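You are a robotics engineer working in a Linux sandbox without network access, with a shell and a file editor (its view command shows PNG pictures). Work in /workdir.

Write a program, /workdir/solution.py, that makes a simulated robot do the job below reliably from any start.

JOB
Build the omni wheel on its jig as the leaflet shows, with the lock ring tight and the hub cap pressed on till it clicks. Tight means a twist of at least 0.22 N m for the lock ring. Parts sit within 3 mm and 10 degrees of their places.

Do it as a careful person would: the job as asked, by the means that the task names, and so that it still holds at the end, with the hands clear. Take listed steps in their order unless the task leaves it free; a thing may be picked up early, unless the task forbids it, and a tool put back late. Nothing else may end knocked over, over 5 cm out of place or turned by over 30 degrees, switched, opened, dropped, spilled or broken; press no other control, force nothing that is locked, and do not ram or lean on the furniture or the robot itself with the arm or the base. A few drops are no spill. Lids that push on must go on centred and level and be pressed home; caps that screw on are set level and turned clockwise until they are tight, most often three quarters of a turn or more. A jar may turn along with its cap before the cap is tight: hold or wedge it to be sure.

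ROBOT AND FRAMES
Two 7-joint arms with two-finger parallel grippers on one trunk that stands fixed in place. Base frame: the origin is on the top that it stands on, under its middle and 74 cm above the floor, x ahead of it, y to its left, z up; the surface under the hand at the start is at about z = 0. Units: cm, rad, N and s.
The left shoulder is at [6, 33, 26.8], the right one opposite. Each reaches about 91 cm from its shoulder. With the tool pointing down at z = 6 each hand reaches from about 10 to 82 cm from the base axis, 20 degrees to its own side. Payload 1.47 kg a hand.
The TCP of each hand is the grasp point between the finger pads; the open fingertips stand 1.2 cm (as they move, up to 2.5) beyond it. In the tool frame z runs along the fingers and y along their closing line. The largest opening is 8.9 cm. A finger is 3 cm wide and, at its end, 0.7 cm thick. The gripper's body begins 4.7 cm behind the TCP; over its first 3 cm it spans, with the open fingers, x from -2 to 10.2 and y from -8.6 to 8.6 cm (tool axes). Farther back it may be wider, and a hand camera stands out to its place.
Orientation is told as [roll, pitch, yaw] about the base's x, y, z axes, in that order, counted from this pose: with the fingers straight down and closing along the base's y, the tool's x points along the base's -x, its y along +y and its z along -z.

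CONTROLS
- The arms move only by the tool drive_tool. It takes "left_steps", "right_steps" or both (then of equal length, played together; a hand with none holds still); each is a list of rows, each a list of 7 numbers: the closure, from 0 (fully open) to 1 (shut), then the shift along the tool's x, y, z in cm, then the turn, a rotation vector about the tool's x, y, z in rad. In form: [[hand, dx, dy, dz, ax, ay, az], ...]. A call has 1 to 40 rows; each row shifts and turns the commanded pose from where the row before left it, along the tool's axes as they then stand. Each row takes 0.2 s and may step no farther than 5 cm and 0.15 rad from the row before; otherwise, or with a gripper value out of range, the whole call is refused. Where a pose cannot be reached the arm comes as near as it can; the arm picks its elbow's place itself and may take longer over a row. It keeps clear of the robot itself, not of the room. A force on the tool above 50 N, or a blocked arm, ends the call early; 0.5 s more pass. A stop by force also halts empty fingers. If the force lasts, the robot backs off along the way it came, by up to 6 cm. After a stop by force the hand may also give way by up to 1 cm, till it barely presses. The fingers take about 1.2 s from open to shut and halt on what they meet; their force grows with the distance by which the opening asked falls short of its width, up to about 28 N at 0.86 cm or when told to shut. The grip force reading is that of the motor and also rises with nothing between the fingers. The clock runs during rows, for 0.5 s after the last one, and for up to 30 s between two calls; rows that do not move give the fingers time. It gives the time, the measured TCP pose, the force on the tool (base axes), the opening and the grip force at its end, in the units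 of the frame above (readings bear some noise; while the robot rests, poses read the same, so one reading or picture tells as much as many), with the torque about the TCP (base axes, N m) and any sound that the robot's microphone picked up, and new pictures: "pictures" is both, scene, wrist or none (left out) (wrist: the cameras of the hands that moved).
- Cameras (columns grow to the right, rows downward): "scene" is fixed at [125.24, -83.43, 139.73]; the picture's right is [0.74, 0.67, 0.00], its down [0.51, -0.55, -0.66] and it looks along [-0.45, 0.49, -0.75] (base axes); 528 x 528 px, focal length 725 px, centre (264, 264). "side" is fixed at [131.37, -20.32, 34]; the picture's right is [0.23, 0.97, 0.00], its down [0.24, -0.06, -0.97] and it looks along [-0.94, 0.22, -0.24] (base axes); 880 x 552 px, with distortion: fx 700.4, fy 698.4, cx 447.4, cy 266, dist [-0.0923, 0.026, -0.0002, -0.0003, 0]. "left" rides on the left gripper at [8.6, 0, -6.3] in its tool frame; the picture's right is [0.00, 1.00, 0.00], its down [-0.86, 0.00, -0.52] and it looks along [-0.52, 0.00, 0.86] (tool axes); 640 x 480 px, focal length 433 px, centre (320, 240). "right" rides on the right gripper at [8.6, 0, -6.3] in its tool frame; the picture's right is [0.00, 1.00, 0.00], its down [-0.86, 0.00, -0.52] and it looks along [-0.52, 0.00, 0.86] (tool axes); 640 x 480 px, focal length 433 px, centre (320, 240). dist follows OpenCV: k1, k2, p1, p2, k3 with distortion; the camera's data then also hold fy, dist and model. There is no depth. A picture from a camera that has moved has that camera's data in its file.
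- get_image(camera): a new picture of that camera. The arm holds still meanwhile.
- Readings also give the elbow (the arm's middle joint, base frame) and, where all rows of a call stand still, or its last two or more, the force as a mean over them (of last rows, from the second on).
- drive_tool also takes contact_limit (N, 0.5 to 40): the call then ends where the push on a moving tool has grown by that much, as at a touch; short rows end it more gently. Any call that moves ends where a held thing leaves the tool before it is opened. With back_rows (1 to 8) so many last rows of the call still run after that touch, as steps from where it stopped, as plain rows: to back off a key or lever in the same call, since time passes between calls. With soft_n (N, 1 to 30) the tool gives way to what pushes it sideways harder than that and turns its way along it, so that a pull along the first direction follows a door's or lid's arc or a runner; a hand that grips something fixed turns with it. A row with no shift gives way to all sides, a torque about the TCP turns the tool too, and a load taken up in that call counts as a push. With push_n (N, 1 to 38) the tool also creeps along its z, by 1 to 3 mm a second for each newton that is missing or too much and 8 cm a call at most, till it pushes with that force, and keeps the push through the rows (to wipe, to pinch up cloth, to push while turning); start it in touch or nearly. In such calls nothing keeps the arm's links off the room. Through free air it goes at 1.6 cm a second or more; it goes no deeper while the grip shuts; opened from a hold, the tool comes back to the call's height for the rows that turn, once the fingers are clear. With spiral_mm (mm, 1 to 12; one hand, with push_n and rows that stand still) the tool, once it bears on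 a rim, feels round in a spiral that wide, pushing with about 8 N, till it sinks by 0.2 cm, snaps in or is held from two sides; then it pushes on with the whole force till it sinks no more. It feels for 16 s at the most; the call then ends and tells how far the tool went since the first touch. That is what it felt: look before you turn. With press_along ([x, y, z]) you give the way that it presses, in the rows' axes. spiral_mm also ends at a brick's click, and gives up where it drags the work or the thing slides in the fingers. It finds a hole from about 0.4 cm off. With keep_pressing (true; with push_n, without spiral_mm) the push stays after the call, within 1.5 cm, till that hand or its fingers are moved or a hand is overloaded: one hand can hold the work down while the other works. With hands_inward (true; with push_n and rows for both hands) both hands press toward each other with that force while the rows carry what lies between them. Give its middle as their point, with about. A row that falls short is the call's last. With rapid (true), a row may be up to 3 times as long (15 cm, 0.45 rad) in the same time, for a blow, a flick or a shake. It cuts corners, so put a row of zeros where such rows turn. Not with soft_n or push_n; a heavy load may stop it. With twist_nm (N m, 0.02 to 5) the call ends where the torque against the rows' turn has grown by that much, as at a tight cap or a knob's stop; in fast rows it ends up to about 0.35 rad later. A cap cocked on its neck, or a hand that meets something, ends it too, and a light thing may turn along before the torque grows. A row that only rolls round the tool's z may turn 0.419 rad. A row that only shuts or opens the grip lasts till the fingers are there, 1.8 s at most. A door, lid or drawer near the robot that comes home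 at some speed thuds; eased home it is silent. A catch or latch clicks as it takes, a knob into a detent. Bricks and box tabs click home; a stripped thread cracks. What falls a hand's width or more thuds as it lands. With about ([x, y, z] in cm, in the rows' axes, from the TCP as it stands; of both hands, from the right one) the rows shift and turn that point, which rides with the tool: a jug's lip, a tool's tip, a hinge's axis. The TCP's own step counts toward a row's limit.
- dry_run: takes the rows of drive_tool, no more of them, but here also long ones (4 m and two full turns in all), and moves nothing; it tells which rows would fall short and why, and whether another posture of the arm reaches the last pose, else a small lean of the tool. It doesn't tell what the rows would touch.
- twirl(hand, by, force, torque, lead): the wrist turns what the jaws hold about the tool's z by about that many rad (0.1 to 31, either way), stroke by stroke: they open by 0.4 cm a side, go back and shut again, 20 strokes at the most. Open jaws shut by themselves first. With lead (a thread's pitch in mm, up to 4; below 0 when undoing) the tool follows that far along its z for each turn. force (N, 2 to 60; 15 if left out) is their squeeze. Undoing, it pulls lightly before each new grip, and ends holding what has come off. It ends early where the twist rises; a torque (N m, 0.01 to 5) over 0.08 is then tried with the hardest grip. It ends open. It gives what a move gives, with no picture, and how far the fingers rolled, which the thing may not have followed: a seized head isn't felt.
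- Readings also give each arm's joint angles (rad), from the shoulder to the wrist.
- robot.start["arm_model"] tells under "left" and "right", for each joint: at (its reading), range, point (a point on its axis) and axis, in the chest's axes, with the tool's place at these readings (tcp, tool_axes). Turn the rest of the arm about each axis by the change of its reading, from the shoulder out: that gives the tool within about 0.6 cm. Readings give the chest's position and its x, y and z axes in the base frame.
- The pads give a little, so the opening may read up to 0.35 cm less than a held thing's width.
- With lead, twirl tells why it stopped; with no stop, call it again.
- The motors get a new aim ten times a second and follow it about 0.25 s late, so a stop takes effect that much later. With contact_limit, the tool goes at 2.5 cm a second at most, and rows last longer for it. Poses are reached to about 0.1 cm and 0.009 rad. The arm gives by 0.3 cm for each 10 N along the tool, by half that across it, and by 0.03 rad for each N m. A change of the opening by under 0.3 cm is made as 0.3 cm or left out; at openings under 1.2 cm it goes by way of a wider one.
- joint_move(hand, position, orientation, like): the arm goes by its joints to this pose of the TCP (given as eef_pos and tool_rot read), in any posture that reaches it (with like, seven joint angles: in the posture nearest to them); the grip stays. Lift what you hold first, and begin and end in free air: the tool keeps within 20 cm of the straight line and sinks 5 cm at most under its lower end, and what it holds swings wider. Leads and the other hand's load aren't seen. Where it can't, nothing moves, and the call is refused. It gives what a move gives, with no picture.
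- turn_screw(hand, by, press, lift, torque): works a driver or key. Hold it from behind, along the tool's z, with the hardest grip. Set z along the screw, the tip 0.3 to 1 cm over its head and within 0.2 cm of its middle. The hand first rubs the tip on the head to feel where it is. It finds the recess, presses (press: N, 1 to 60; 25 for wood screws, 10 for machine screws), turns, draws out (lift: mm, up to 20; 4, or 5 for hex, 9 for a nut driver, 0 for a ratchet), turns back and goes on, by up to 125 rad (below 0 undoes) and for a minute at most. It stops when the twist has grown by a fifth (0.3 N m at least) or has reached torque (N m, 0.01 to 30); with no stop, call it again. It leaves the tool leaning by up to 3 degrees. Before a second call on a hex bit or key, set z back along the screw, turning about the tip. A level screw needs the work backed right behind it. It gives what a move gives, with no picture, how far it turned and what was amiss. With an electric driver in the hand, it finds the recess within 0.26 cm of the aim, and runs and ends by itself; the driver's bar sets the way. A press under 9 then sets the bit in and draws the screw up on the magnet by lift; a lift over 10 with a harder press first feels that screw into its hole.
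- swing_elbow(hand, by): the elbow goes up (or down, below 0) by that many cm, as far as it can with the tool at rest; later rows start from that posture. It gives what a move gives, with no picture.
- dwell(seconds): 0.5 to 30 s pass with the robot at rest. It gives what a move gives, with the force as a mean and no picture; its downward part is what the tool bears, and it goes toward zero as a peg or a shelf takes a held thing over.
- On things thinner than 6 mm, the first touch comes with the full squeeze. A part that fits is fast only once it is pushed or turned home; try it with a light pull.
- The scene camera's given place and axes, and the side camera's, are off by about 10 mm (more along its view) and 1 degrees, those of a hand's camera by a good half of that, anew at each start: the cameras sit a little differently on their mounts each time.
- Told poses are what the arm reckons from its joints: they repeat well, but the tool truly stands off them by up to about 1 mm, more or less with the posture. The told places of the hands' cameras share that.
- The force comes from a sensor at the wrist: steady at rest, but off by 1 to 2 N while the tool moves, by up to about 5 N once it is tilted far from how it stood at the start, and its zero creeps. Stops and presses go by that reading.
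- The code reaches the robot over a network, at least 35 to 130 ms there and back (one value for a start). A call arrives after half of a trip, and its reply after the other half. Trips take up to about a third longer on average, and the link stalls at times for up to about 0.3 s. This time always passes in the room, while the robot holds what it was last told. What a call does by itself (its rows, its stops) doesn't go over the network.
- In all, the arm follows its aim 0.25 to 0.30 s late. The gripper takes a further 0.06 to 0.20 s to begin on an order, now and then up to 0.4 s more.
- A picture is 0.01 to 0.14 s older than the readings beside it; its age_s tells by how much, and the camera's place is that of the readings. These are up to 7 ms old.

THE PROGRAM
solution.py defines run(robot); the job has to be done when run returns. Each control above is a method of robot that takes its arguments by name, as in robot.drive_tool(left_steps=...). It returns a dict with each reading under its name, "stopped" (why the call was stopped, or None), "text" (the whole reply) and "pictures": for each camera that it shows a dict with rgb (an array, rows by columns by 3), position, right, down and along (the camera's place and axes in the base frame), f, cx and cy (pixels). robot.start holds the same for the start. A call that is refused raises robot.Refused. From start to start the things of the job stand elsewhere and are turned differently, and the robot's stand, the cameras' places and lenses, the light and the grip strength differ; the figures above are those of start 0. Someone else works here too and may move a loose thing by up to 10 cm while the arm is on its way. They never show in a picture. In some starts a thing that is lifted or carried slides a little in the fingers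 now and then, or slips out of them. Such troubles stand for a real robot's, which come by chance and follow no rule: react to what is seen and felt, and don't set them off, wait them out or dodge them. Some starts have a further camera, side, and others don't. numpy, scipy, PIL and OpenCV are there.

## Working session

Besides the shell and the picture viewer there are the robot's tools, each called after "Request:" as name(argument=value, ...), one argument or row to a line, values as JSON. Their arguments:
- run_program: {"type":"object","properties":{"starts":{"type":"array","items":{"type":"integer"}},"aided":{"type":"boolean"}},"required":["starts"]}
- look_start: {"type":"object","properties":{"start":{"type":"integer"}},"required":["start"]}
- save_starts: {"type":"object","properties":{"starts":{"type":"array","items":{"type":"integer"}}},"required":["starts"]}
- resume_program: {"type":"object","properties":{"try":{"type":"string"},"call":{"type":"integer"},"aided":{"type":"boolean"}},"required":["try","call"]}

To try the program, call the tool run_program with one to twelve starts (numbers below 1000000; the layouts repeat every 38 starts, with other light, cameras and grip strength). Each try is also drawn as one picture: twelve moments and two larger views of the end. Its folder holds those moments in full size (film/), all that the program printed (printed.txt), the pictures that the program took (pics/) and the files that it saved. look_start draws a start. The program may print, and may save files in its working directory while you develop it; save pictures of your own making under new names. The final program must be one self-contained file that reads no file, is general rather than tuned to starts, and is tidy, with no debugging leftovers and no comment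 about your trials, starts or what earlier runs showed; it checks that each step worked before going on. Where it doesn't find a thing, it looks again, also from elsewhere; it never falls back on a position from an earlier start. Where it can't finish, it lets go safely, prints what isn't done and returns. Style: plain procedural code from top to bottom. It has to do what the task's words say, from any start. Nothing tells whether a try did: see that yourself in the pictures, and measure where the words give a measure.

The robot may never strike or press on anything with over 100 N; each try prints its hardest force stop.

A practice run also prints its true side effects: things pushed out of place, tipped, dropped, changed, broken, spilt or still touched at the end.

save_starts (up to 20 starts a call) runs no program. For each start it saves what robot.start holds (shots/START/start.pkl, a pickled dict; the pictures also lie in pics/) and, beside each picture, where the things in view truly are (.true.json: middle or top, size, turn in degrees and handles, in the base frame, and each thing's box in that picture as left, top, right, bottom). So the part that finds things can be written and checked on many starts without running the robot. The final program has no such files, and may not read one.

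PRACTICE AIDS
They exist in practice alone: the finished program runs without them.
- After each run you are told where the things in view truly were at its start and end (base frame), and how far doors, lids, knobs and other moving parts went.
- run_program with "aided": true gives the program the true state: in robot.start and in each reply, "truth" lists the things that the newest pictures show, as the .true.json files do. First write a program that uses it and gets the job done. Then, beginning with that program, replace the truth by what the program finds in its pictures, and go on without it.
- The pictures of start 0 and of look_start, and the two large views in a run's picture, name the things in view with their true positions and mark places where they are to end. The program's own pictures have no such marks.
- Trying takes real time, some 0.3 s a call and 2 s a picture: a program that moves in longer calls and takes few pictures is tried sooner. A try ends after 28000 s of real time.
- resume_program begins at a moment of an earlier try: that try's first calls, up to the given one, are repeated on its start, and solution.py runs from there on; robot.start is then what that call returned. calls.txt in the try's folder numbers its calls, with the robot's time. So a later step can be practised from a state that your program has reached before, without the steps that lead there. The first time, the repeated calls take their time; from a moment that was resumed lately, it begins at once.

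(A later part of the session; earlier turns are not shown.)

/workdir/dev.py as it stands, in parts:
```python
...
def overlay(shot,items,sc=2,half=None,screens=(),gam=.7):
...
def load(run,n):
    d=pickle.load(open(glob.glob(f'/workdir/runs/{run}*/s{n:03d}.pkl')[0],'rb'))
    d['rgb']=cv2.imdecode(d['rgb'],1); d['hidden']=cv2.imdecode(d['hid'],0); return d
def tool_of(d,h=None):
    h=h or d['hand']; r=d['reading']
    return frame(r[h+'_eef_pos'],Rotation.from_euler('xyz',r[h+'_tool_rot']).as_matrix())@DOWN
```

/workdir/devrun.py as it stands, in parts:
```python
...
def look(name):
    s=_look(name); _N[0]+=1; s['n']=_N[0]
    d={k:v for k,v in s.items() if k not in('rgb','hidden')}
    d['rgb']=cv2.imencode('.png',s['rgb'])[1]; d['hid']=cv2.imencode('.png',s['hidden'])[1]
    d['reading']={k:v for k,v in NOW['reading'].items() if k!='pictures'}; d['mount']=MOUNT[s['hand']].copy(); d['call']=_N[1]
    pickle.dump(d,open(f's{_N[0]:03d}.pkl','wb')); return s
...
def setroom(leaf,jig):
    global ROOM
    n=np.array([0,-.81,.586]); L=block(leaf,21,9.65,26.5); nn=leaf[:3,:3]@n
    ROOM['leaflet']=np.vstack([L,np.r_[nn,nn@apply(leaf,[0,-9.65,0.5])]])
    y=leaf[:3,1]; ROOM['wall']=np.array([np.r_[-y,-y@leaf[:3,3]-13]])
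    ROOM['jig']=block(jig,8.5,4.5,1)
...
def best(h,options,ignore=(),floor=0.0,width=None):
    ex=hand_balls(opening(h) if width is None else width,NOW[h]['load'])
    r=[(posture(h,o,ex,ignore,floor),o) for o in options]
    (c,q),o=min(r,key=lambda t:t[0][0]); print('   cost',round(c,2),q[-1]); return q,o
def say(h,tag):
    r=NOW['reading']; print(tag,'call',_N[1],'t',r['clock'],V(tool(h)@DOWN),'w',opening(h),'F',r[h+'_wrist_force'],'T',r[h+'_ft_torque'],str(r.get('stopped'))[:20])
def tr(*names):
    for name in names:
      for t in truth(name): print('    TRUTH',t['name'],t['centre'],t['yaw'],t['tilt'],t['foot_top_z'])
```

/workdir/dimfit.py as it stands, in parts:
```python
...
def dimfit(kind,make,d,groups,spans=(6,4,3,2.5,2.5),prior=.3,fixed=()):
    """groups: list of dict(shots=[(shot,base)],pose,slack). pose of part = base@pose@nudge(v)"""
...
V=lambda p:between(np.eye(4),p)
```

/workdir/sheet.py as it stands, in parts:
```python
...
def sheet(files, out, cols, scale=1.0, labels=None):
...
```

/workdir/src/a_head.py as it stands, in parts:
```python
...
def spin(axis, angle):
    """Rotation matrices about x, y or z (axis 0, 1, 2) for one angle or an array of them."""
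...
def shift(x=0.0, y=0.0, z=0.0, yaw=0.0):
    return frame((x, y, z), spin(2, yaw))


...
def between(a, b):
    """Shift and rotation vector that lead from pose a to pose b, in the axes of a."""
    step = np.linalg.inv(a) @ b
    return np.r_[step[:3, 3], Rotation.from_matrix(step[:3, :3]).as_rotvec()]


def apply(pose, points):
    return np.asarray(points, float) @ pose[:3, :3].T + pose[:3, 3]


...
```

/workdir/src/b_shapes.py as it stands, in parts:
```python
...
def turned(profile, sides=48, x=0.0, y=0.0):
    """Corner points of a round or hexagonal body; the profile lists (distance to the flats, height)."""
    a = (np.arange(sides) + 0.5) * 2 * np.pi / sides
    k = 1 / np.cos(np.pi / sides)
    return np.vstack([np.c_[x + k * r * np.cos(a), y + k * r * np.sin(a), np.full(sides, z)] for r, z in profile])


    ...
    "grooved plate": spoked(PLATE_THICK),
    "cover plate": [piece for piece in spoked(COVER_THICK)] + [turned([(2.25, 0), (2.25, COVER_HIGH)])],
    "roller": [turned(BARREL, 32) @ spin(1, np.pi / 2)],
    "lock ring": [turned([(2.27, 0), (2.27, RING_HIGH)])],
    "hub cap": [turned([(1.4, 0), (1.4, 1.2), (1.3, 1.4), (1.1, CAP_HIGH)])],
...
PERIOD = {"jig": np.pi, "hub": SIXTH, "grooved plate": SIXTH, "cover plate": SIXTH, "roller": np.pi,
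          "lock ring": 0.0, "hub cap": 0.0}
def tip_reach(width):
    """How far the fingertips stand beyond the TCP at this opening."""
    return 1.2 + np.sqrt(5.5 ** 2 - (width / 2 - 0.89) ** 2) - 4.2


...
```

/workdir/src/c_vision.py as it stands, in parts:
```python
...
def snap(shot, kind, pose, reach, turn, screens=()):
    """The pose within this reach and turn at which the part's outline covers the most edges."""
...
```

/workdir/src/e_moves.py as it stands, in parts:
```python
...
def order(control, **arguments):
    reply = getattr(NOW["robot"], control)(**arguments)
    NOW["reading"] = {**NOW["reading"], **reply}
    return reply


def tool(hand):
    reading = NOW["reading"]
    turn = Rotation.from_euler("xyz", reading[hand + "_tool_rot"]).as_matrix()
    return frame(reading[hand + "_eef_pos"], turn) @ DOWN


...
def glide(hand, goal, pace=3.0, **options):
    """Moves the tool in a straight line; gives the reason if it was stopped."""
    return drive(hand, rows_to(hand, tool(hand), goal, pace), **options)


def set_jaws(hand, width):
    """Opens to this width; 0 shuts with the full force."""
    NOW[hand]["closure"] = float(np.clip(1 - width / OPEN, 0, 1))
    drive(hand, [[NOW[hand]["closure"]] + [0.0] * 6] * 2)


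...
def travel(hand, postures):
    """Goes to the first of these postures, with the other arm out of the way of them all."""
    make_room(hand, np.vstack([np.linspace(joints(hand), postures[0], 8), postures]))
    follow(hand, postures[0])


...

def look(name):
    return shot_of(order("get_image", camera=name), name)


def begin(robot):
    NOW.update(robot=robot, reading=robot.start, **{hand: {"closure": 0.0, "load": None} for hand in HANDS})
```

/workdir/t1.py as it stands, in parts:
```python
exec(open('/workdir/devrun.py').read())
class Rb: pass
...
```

```bash
cd /workdir && cat > t4.py <<'E'
from dimfit import *
M=np.array([-0.121,-0.013,-0.527,-0.008,-0.005,0.007]); MOUNT['right']=M.copy()
S={n:load('010',n) for n in range(1,12)}; I=np.eye(4)
def roller(d):
    R,k,L=d
    return [turned([(R-k*z*z,z) for z in np.linspace(-L,L,9)],32)@spin(1,np.pi/2)]
P=shift(66.15,2.84,2.36,.05); L=np.linalg.inv(tool_of(S[5]))@P
G=[dict(shots=[(S[n],I) for n in (2,3,4)],pose=P,slack=[.3,.3,.02,1e-5,.005,.1]),dict(shots=[(S[n],tool_of(S[n])) for n in (6,7,8,9)],pose=L,slack=[.2,.1,.05,1e-5,.03,.05])]
G+=[dict(shots=[(S[n],I) for n in (2,3)],pose=shift(x,y,2.36,.05),slack=[.3,.3,.02,1e-5,.005,.1]) for x,y in ((74.1,3.2),(65.9,7.85),(73.85,8.2))]
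G+=[dict(shots=[(S[11],I)],pose=shift(47.45,1.95,4.3,-.52),slack=[.3,.3,.02,1e-5,.005,.1])]
d,Ps=dimfit('roller',roller,[1.35,.105,1.65],G)
for p in Ps: print(V(p))
print(V(L))
W=shift(49.97,6.47,3.7)
ims=[overlay(S[1],[('grooved plate',W)],1.5,gam=.5),overlay(S[3],[('roller',p) for p in Ps[:1]+Ps[2:5]],1.5),overlay(S[6],[('roller',tool_of(S[6])@Ps[1])],1.5,gam=.5),overlay(S[9],[('roller',tool_of(S[9])@Ps[1])],1.5,gam=.5),overlay(S[10],[],1.5,gam=.5),overlay(S[11],[('roller',Ps[-1])],1.5,gam=.5)]
sheet([i[:,120:840] for i in ims],'/tmp/a.png',3)
E
python t4.py
```

```text
Traceback (most recent call last):
  File "/workdir/t4.py", line 11, in <module>
    d,Ps=dimfit('roller',roller,[1.35,.105,1.65],G)
         ~~~~~~^^^^^^^^^^^^^^^^^^^^^^^^^^^^^^^^^^^^
  File "/workdir/dimfit.py", line 14, in dimfit
    E=[[edges(s,kind,B@g['pose']@nudge(v),span,g.get('screens',())) for s,B in g['shots']] for g,v in zip(groups,vs)]
        ~~~~~^^^^^^^^^^^^^^^^^^^^^^^^^^^^^^^^^^^^^^^^^^^^^^^^^^^^^^
  File "/workdir/src/c_vision.py", line 83, in edges
    points, normals = outline(shot, kind, pose, screens)
                      ~~~~~~~^^^^^^^^^^^^^^^^^^^^^^^^^^^
  File "/workdir/src/c_vision.py", line 78, in outline
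    return np.vstack(points + [np.zeros((0, 3))]), np.vstack(normals + [np.zeros((0, 2))])
           ~~~~~~~~~^^^^^^^^^^^^^^^^^^^^^^^^^^^^^
  File "/workdir/dimfit.py", line 13, in <lambda>
    np.vstack=lambda L:_vs([x for x in L if len(x)] or L)
                       ~~~^^^^^^^^^^^^^^^^^^^^^^^^^^^^^^^
ValueError: all the input array dimensions except for the concatenation axis must match exactly, but along dimension 1, the array at index 0 has size 12 and the array at index 1 has size 3
```

View /tmp/a.png

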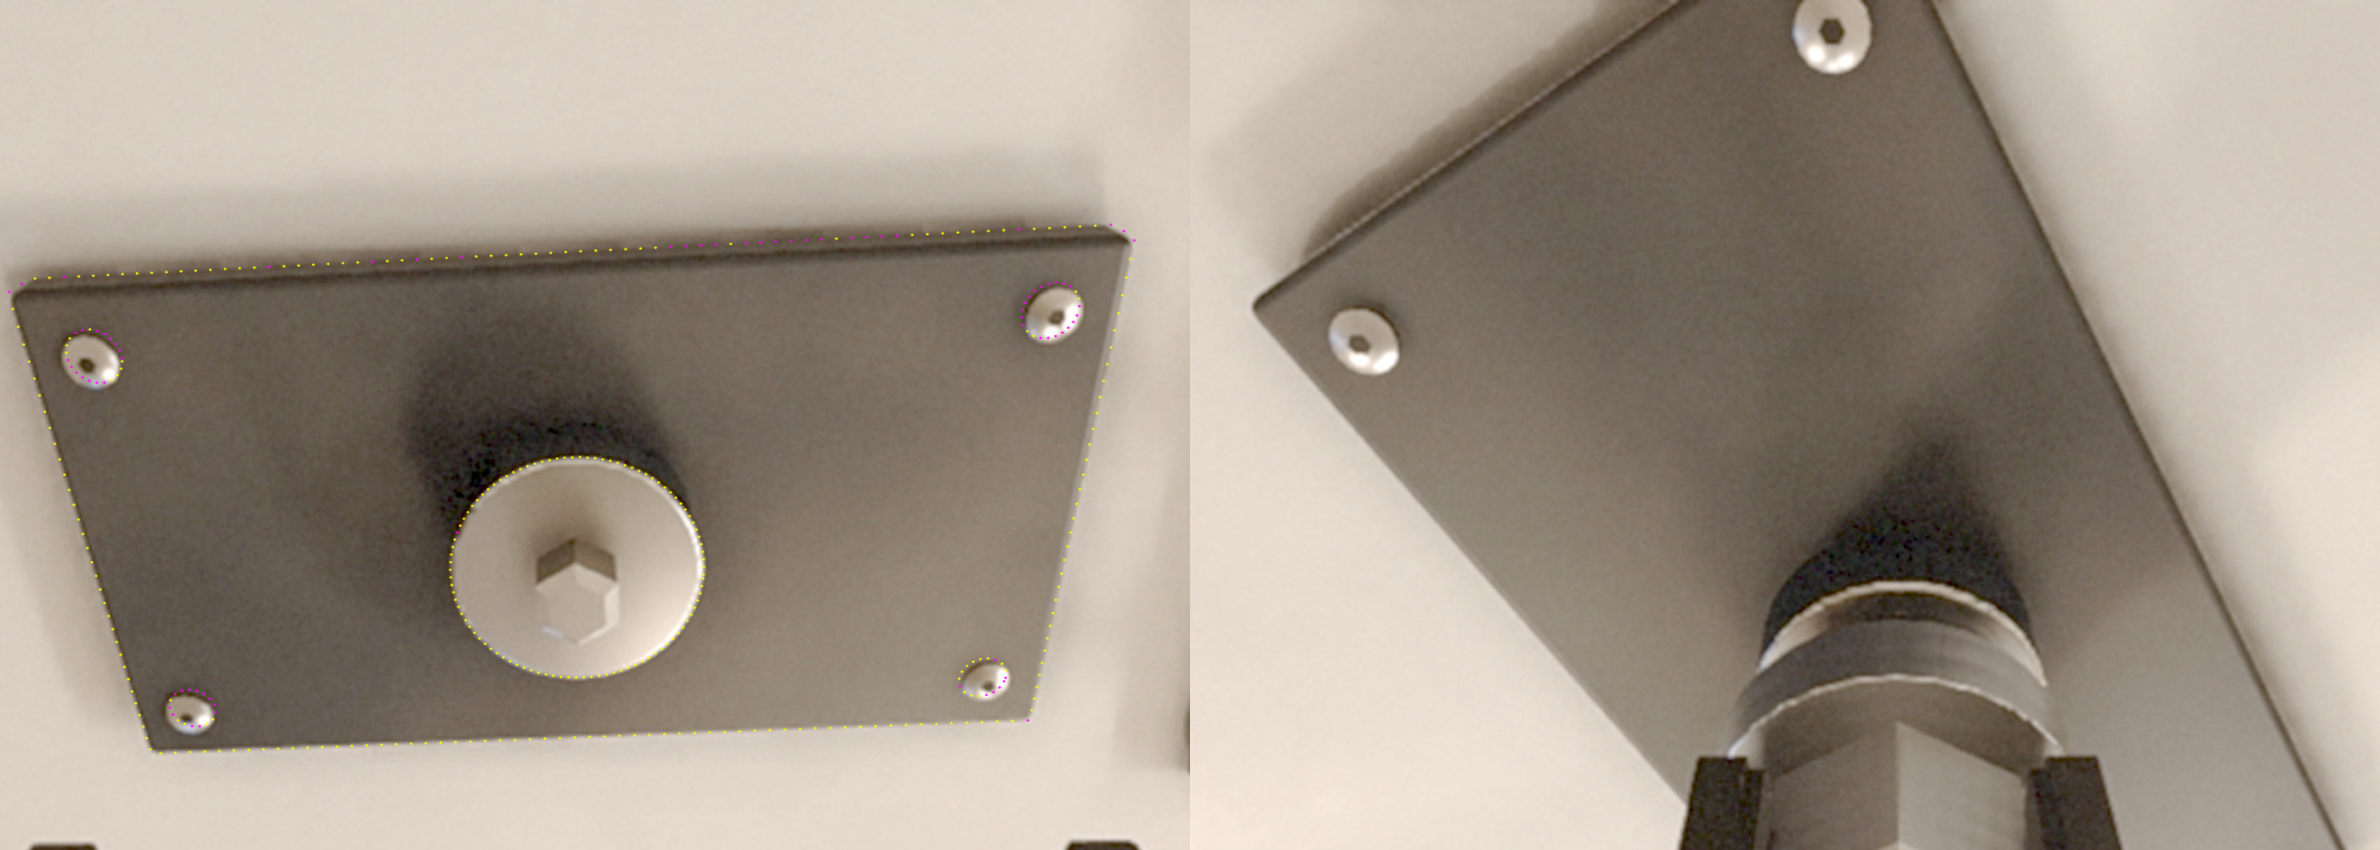

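```bash
cd /workdir && sed -i 's/if len(x)\] or L)/if len(x)] or L[:1])/' dimfit.py && sed -i "s/roller,\[1.35,.105,1.65\],G)/roller,[1.35,.105,1.65],G)/" t4.py && python t4.py
```

```text
roller dims [1.322 0.096 1.623] med 0.438 in 0.91
[66.055  2.836  2.354  0.    -0.002  0.034]
[-0.185 -0.018  2.28   0.017 -3.106  0.003]
[74.075  3.1    2.345 -0.     0.001  0.016]
[65.848  7.805  2.356 -0.     0.001  0.052]
[73.858  8.105  2.36  -0.     0.     0.044]
[47.542  1.953  4.305  0.     0.    -0.524]
[-0.124  0.017  2.17   0.006 -3.139  0.003]
```

View /tmp/a.png

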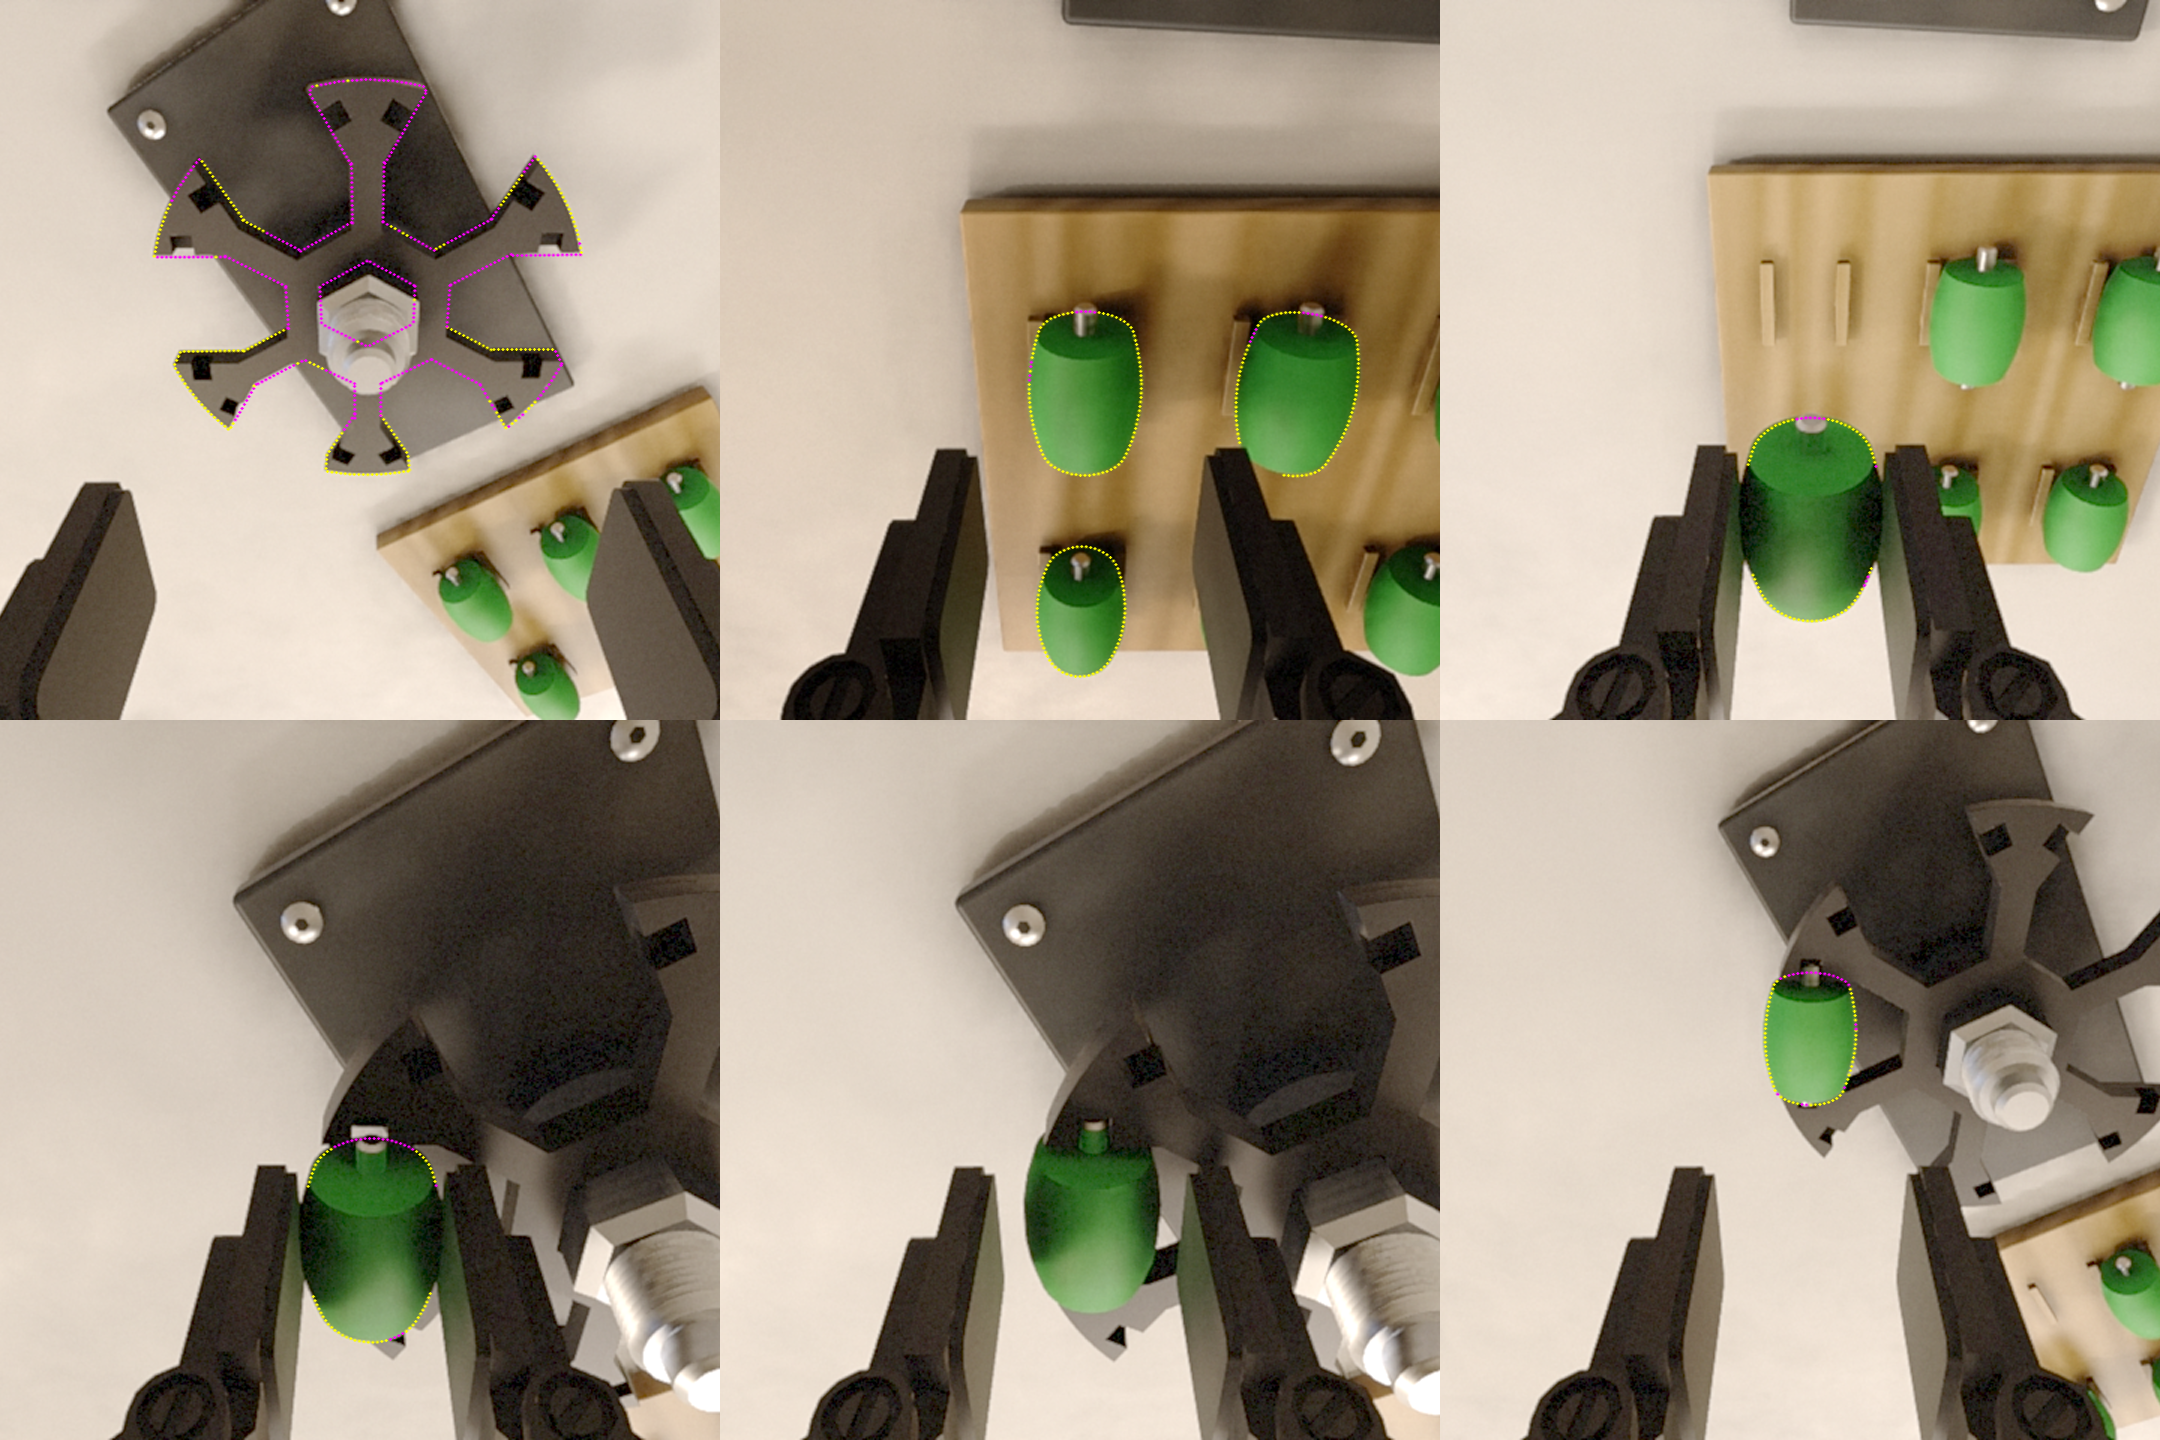

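```bash
cd /workdir && sed -i 's/^ROLLER_R, ROLLER_ORBIT, ROLLER_AXIS, BOARD_TOP = .*/ROLLER_R, ROLLER_ORBIT, ROLLER_AXIS, BOARD_TOP = 1.35, 5.2, 0.6, 1.0/; s/^BARREL = .*/BARREL = [(1.33 - 0.098 * z * z, z) for z in np.linspace(-1.63, 1.63, 9)]/' src/b_shapes.py && cat > t4.py <<'E'
from dimfit import *
M=np.array([-0.121,-0.013,-0.527,-0.008,-0.005,0.007]); MOUNT['right']=M.copy()
S={n:load('010',n) for n in range(1,12)}; I=np.eye(4)
P=shift(66.1,2.84,2.36,.05)
for n in (2,3,4,5):
    for sl in (0,.3):
        p,q=fit([S[n]],'roller',P,[.3,.3,sl,0,0,.1]); print(n,V(p),round(q,2),V(np.linalg.inv(tool_of(S[n]))@p))
L=np.linalg.inv(tool_of(S[5]))@P
for n in (6,7,8,9):
    for sl in (0,.3):
        p,q=fit([S[n]],'roller',tool_of(S[n])@L,[.3,.3,sl,0,sl/10,.1]); print(n,V(p),round(q,2),V(np.linalg.inv(tool_of(S[n]))@p))
ims=[overlay(S[n],[('roller',tool_of(S[n])@L)],3,110,gam=.5) for n in (4,5,6,7)]
sheet(ims,'/tmp/a.png',4,.8)
E
python t4.py
cat > solution.py <<'E'
exec(open('/workdir/devrun.py').read())
def pick(h,kind,P,yaws,tip,w,wo):
    z=tip+tip_reach(w); set_jaws(h,wo)
    q,o=best(h,[[P@shift(0,0,zz,y)@DOWN for zz in (13,z)] for y in yaws]); travel(h,q); s=look(h)
    P2,sh=fit([s],kind,snap(s,kind,P,.4,0),[.5,.5,0,0,0,.1*(PERIOD[kind]>0)]); print(kind,V(P),V(P2),sh)
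    glide(h,shift(z=-5)@o[0]); s=look(h); P3,sh=fit([s],kind,P2,[.5,.5,0,0,0,.1*(PERIOD[kind]>0)]); print(V(P3),sh)
    G=P3@np.linalg.inv(P)@o[1]; glide(h,G,contact_limit=5); say(h,'at'); look(h); set_jaws(h,0); say(h,'grip'); look(h); tr(kind)
    L=np.linalg.inv(tool(h))@P3
    glide(h,shift(z=11)@G); s=look(h); say(h,'lift'); tr(kind)
    P4,sh=fit([s],kind,tool(h)@L,[.2,.2,.1,.02,.02,.05*(PERIOD[kind]>0)]); print('in hand',between(tool(h)@L,P4),sh,V(L))
    NOW[h]['load']=(kind,L); return L
def put(h,kind,W,L,z,yaws,up):
    q,o=best(h,[[W@shift(0,0,zz,y)@np.linalg.inv(L) for zz in (10,z)] for y in yaws]); travel(h,q); look(h)
    glide(h,shift(z=up)@o[1]); say(h,'over'); look(h); tr(kind)
    glide(h,shift(z=-.8)@o[1],pace=.3,contact_limit=4); say(h,'down'); look(h); tr(kind); print(V(tool(h)@L))
    return o[1]
def run(robot):
    begin(robot); setroom(shift(59.8,34.2),shift(50,6.4))
    t0=_time.time(); h='right'; W=shift(49.98,6.48,0,0); NOW[h]['closure']=.6
    MOUNT[h]=np.array([-0.121,-0.013,-0.527,-0.008,-0.005,0.007])
    L=pick(h,'cover plate',shift(18.3,11.4,0,np.radians(-5)),np.arange(12)*SIXTH/2,.55,4.5,6)
    T=put(h,'cover plate',W,L,4.6,np.arange(6)*SIXTH,2); set_jaws(h,5.5); NOW[h]['load']=None; glide(h,shift(z=8)@T); look(h); tr('cover')
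    L=pick(h,'lock ring',shift(32.8,3.6,0,0),np.arange(12)*SIXTH/2,.2,4.6,6)
    T=put(h,'lock ring',W,L,6.6,[np.pi/3-np.pi/2+k*.5 for k in range(13)],1.5)
    print('real',_time.time()-t0)
E
tail -1 runs/010_start0/calls.txt
```

```text
2 [66.09   2.83   2.36   0.     0.     0.021] 0.87 [ 0.132 -0.042  9.96  -0.048  3.138 -0.   ]
2 [66.062  2.826  2.41   0.     0.     0.021] 0.88 [ 0.161 -0.044  9.911 -0.049  3.138 -0.   ]
3 [66.03   2.826  2.36   0.     0.     0.03 ] 0.92 [ 0.168 -0.094  6.09   0.034 -3.139  0.003]
3 [66.02   2.825  2.375  0.     0.     0.031] 0.91 [ 0.178 -0.094  6.075  0.033 -3.139  0.003]
4 [66.051  2.844  2.36   0.     0.     0.04 ] 0.77 [-0.028  0.037  2.14   0.022 -3.139  0.003]
4 [66.097  2.843  2.31   0.     0.     0.041] 0.83 [-0.075  0.033  2.19   0.02  -3.14   0.003]
5 [66.053  2.78   2.36   0.     0.     0.035] 0.84 [-0.024 -0.038  2.17   0.029 -3.138  0.003]
5 [66.06   2.782  2.351  0.     0.     0.037] 0.86 [-0.031 -0.036  2.18   0.027 -3.138  0.003]
6 [66.075  2.761 10.399  0.005  0.005  0.01 ] 0.66 [-0.086 -0.07   2.17   0.07  -3.138  0.003]
6 [66.21   2.805 10.219  0.005  0.008  0.04 ] 0.94 [-0.223 -0.034  2.35   0.023 -3.136  0.003]
7 [47.328  1.975 12.61  -0.004 -0.003 -0.538] 0.52 [ 0.002  0.024  2.17   0.061 -3.138  0.003]
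7 [47.573  1.804 12.391 -0.005 -0.006 -0.508] 0.89 [-0.294 -0.008  2.391  0.014 -3.141  0.003]
8 [47.507  1.853  6.311  0.002 -0.008 -0.473] 0.55 [-0.139  0.029  2.17  -0.037 -3.138  0.003]
8 [47.643  1.734  6.072  0.002 -0.01  -0.512] 0.9 [-0.313 -0.011  2.411  0.024 -3.141  0.003]
9 [47.289  2.018  5.02   0.002 -0.008 -0.538] 0.47 [ 0.04   0.006  2.17   0.05  -3.138  0.003]
9 [47.556  1.834  4.793  0.002 -0.007 -0.509] 0.71 [-0.28  -0.026  2.4    0.005 -3.138  0.003]
98 119.5 s get_image
```

View /tmp/a.png

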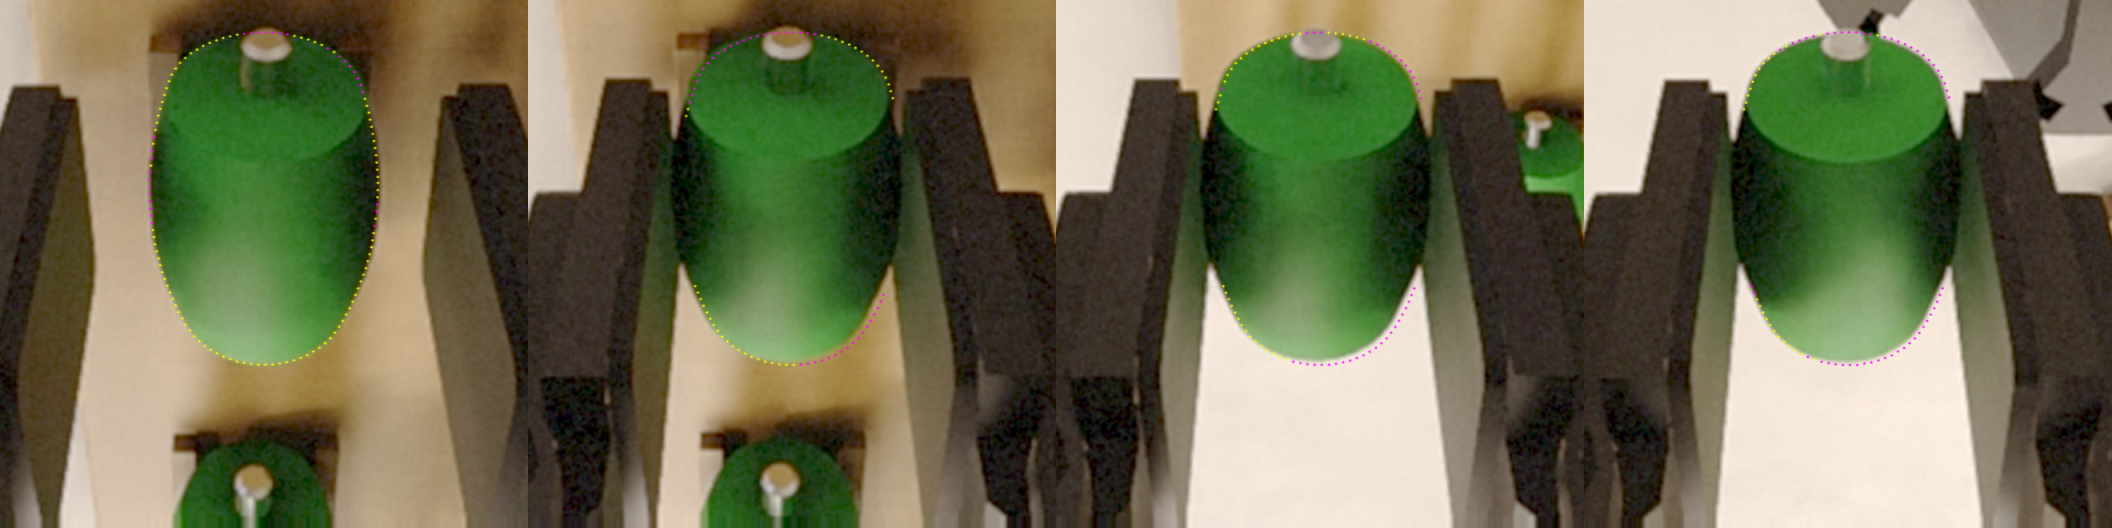

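Request:
resume_program(
  try="runs/010_start0",
  call=98,
  aided=true,
)

```text
start 0: the program ran to its end; ended at 155 s after 37 calls; force stops 0; side effects: omni hub is still touched; picture: runs/011_start0/film.png
truly, at the start (base frame, cm): wheel hub middle [41.3, -13.4, 2.8], turned 65.0 degrees; grooved plate middle [24.0, -11.8, 0.5], turned -27.0 degrees; cover plate middle [18.3, 11.4, 0.7], turned -5.0 degrees; roller middle [66.2, 2.9, 2.4], turned -87.0 degrees; roller middle [74.2, 3.2, 2.4], turned 93.0 degrees; roller middle [65.9, 7.9, 2.4], turned -87.0 degrees; roller middle [73.9, 8.2, 2.4], turned 93.0 degrees; roller middle [65.7, 12.9, 2.4], turned -87.0 degrees; roller middle [73.7, 13.3, 2.4], turned -87.0 degrees; lock ring middle [32.8, 3.6, 0.6], turned 109.0 degrees; hub cap middle [71.5, -20.3, 0.8], turned -43.0 degrees; wheel leaflet middle [59.8, 34.2, 13.3], turned 0.0 degrees; roller board middle [69.9, 8.0, 0.7], turned 3.0 degrees
truly, at the end (base frame, cm): wheel hub middle [50.0, 6.5, 5.3], turned 60.0 degrees; grooved plate middle [50.0, 6.5, 4.1], turned -60.0 degrees; cover plate middle [50.0, 6.5, 5.3], turned -60.0 degrees; roller middle [47.5, 1.9, 4.3], turned -119.0 degrees; roller middle [74.2, 3.2, 2.4], turned 93.0 degrees; roller middle [65.9, 7.9, 2.4], turned -87.0 degrees; roller middle [73.9, 8.2, 2.4], turned 93.0 degrees; roller middle [65.7, 12.9, 2.4], turned -87.0 degrees; roller middle [73.7, 13.3, 2.4], turned -87.0 degrees; lock ring middle [33.2, 6.0, 0.6], turned 96.0 degrees; hub cap middle [71.5, -20.3, 0.8], turned -43.0 degrees; roller board middle [69.9, 8.0, 0.7], turned 3.0 degrees; wheel leaflet middle [59.8, 34.2, 13.3], turned 0.0 degrees
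one
    TRUTH cover plate [18.4, 11.5, 11.7] -5.0 0 [11.0, 12.4]
in hand [ 0.079 -0.049 -0.071 -0.001 -0.004  0.   ] 0.6707317073170732 [-0.     0.037  2.93  -0.004  3.14   0.003]
   cost 0.13 [ 0.729  0.574  0.003  1.704  0.     0.861 -1.366]
over call 14 t 135.6 [49.97   6.42   9.51   0.002 -0.001 -1.046] w 4.28 F [-0.4, 0.4, -0.4] T [-0.05, -0.07, 0.0] None
    TRUTH cover plate [50.0, 6.3, 7.3] -60.0 0 [6.6, 8.0]
  [16 drive_tool t=138.2] stopped in row 10 (right hand): the force on the tool changed by as much as was asked; the commanded pose now lies on the row's line, as far along as the tool got
down call 16 t 138.2 [49.94   6.52   7.51   0.005  0.001 -1.046] w 4.28 F [-1.0, 1.1, 0.8] T [0.01, -0.04, 0.0] stopped in row 10 (r
    TRUTH cover plate [50.0, 6.4, 5.3] -60.0 0 [4.6, 6.0]
[49.978  6.552  4.58   0.002 -0.    -1.048]
    TRUTH cover plate [50.0, 6.4, 5.3] -60.0 0 [4.6, 6.0]
   cost 0.1 [ 0.939  0.313 -0.     2.308  0.     0.52  -1.156]
lock ring [32.8  3.6  0.   0.   0.   0. ] [32.724  3.581  0.     0.     0.     0.   ] 0.9504950495049505
[32.737  3.578  0.     0.     0.     0.   ] 0.976
at call 26 t 147.7 [32.76   3.58   2.54  -0.002 -0.007 -1.051] w 6.01 F [-0.1, 0.6, 0.1] T [-0.09, -0.01, -0.01] None
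grip call 28 t 149.3 [32.74   3.57   2.51  -0.002 -0.007 -1.051] w 4.52 F [-0.2, 0.5, 0.2] T [-0.07, -0.04, -0.01] None
    TRUTH lock ring [32.8, 3.6, 0.6] 109.0 0 [0.0, 1.1]
  [30 drive_tool t=151.1] heard: thud | stopped in row 4 (right hand): the held thing left the tool; the commanded pose is now the measured one
lift call 31 t 151.1 [32.7    3.53  13.54   0.001  0.002 -1.042] w 3.16 F [-0.5, 0.3, -0.5] T [-0.05, -0.07, -0.01] None
    TRUTH lock ring [33.2, 6.0, 0.6] 96.0 0 [0.0, 1.1]
in hand [-0.  0.  0. -0. -0. -0.] 0.0 [ 0.027 -0.004  2.51  -1.572 -2.712  0.003]
   cost 0.11 [ 0.745  0.552 -0.014  1.689 -0.     0.9   -1.333]
over call 34 t 153.6 [49.97   6.45  10.75   0.003 -0.01  -1.081] w 0.0 F [-0.8, 0.2, -0.2] T [-0.03, -0.13, -0.01] None
    TRUTH lock ring [33.2, 6.0, 0.6] 96.0 0 [0.0, 1.1]
  [36 drive_tool t=154.9] stopped in row 4 (right hand): the force on the tool changed by as much as was asked; the commanded pose now lies on the row's line, as far along as the tool got
down call 36 t 154.9 [49.97   6.44  10.51   0.002 -0.01  -1.08 ] w 0.0 F [-0.8, -0.3, 0.5] T [-0.03, -0.05, 0.0] stopped in row 4 (ri
    TRUTH lock ring [33.2, 6.0, 0.6] 96.0 0 [0.0, 1.1]
[49.976  6.453  8.     0.002 -0.004 -0.029]
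real 40.57763957977295
```

```bash
cd /workdir && head -12 runs/011_start0/printed.txt; cat > t4.py <<'E'
from dimfit import *
M=np.array([-0.121,-0.013,-0.527,-0.008,-0.005,0.007]); MOUNT['right']=M.copy()
S={n:load('010',n) for n in range(1,12)}; I=np.eye(4)
for n in (10,11):
    p,q=fit([S[n]],'roller',shift(47.45,1.95,4.3,-.52),[.3,.3,0,0,0,.1]); print(n,V(p),round(q,2))
for n in (1,7,11):
    p,q=fit([S[n]],'grooved plate',shift(49.97,6.47,3.7,0),[.3,.3,0,0,0,.1]); print(n,V(p),round(q,2))
    sc=[apply(p,x) for x in SHAPES['grooved plate']]+[apply(shift(50,6.47,2.5),x) for x in SHAPES['hub']]
    j,q=fit([S[n]],'jig',shift(49.97,6.47,0,0),[.3,.3,0,0,0,.1],sc); print('  jig',V(j),round(q,2))
    j,q=fit([S[n]],'hub',shift(49.97,6.47,2.5,0),[.3,.3,0,0,0,.1],sc[:18]); print('  hub',V(j),round(q,2))
ims=[overlay(load('011',n),[],1) for n in range(1,15)]
sheet(ims,'/tmp/a.png',4,.75,list(range(1,15)))
E
python t4.py
```

```text
   cost 0.09 [ 1.301  0.321 -0.     2.281  0.     0.54  -1.754]
dict_keys(['stopped', 'text', 'taken', 'truth', 'pictures']) taken
cover plate [18.3   11.4    0.     0.     0.    -0.087] [18.277 11.428  0.     0.     0.    -0.082] 0.88996138996139
[18.278 11.403  0.     0.     0.    -0.082] 0.8416
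at call 6 t 128.2 [18.24  11.43   2.91  -0.002 -0.002 -0.082] w 6.01 F [-0.2, 0.6, -0.3] T [-0.1, -0.03, 0.0] None
grip call 8 t 129.9 [18.28  11.36   2.93   0.002  0.002 -0.08 ] w 4.28 F [0.1, 0.4, -0.1] T [-0.06, 0.01, 0.0] None
    TRUTH cover plate [18.4, 11.4, 0.7] -5.0 0 [0.0, 1.4]
lift call 11 t 131.3 [18.28  11.5   13.93   0.002  0.002 -0.08 ] w 4.28 F [-0.1, 0.4, -0.4] T [-0.05, -0.03, 0.0] None
    TRUTH cover plate [18.4, 11.5, 11.7] -5.0 0 [11.0, 12.4]
in hand [ 0.079 -0.049 -0.071 -0.001 -0.004  0.   ] 0.6707317073170732 [-0.     0.037  2.93  -0.004  3.14   0.003]
   cost 0.13 [ 0.729  0.574  0.003  1.704  0.     0.861 -1.366]
over call 14 t 135.6 [49.97   6.42   9.51   0.002 -0.001 -1.046] w 4.28 F [-0.4, 0.4, -0.4] T [-0.05, -0.07, 0.0] None
10 [47.359  2.022  4.3    0.     0.    -0.522] 0.55
11 [47.54   1.957  4.3    0.     0.    -0.522] 0.74
1 [49.912  6.465  3.7    0.     0.     0.001] 0.44
  jig [50.02   6.484  0.     0.     0.    -0.003] 0.89
  hub [49.938  6.506  2.5    0.     0.    -0.008] 0.82
7 [49.897  6.456  3.7    0.     0.     0.004] 0.44
  jig [50.051  6.486  0.     0.     0.    -0.002] 0.88
  hub [49.914  6.49   2.5    0.     0.    -0.007] 0.74
11 [50.009  6.494  3.7    0.     0.     0.002] 0.41
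  jig [50.115  6.518  0.     0.     0.    -0.001] 0.85
  hub [49.996  6.503  2.5    0.     0.    -0.011] 0.74
```

View /tmp/a.png

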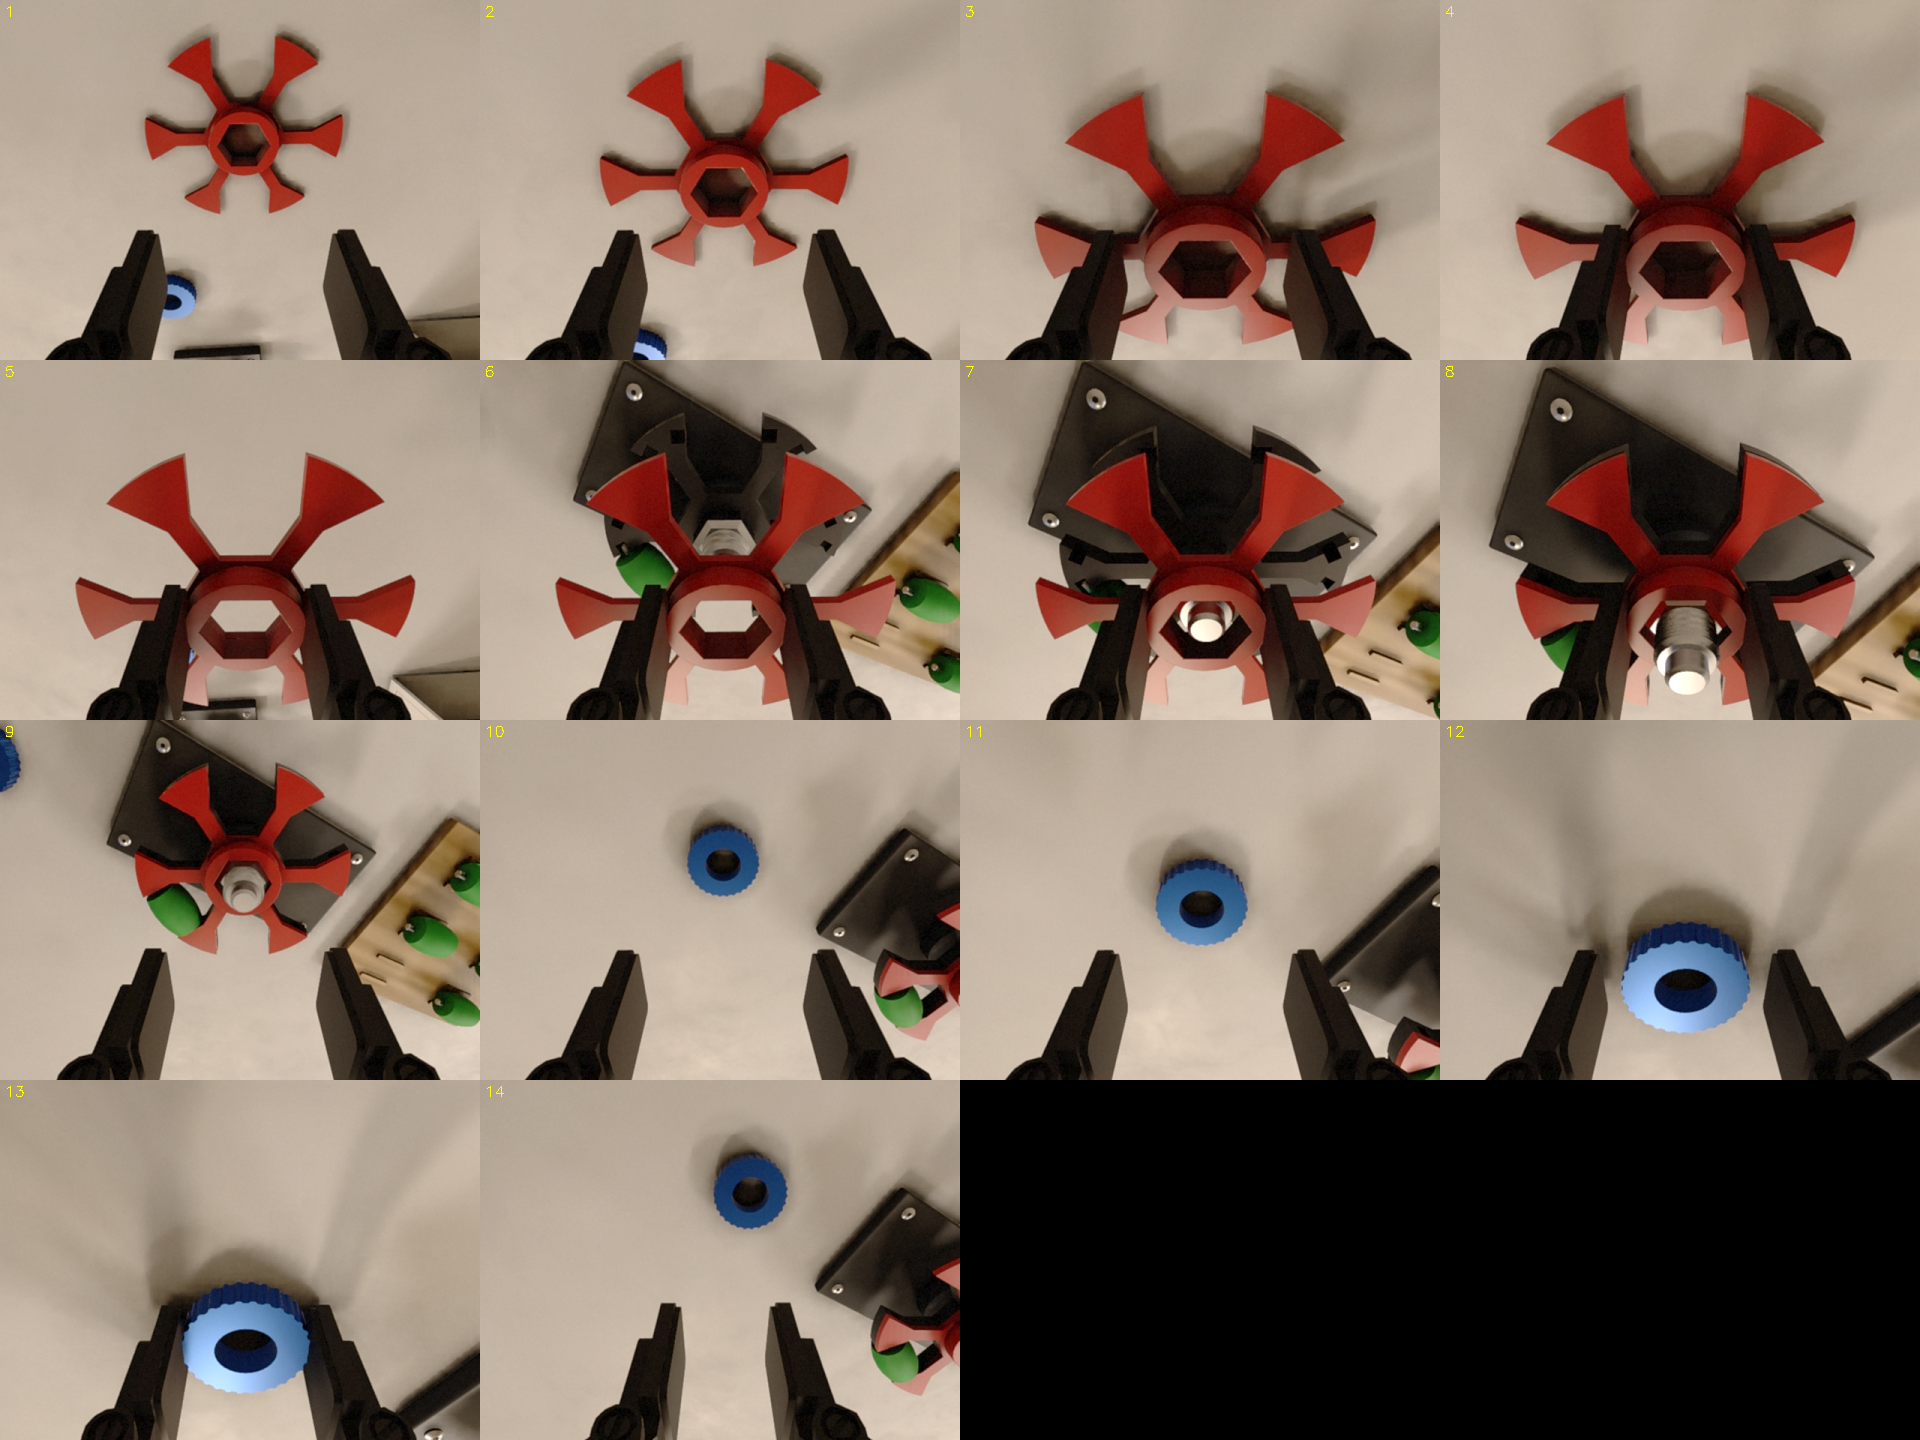

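```bash
cd /workdir && python - <<'E'
s=open('src/e_moves.py').read()
s=s.replace('''def look(name):
''','''def look(name):
    order("dwell", seconds=0.5)
''')
open('src/e_moves.py','w').write(s)
s=open('solution.py').read()
a=s.index("    L=pick(h,'cover")
s=s[:a]+'''    NOW[h]['closure']=1
    L=pick(h,'lock ring',shift(33.2,6.0,0,0),np.arange(12)*SIXTH/2,.2,4.6,6)
    T=put(h,'lock ring',W,L,6.6,[k*.5 for k in range(13)],1.5)
    print('real',_time.time()-t0)
'''
open('solution.py','w').write(s)
E
grep -n "151\." runs/011_start0/calls.txt
```

```text
128:128 151.1 s drive_tool
129:129 151.1 s get_image
```

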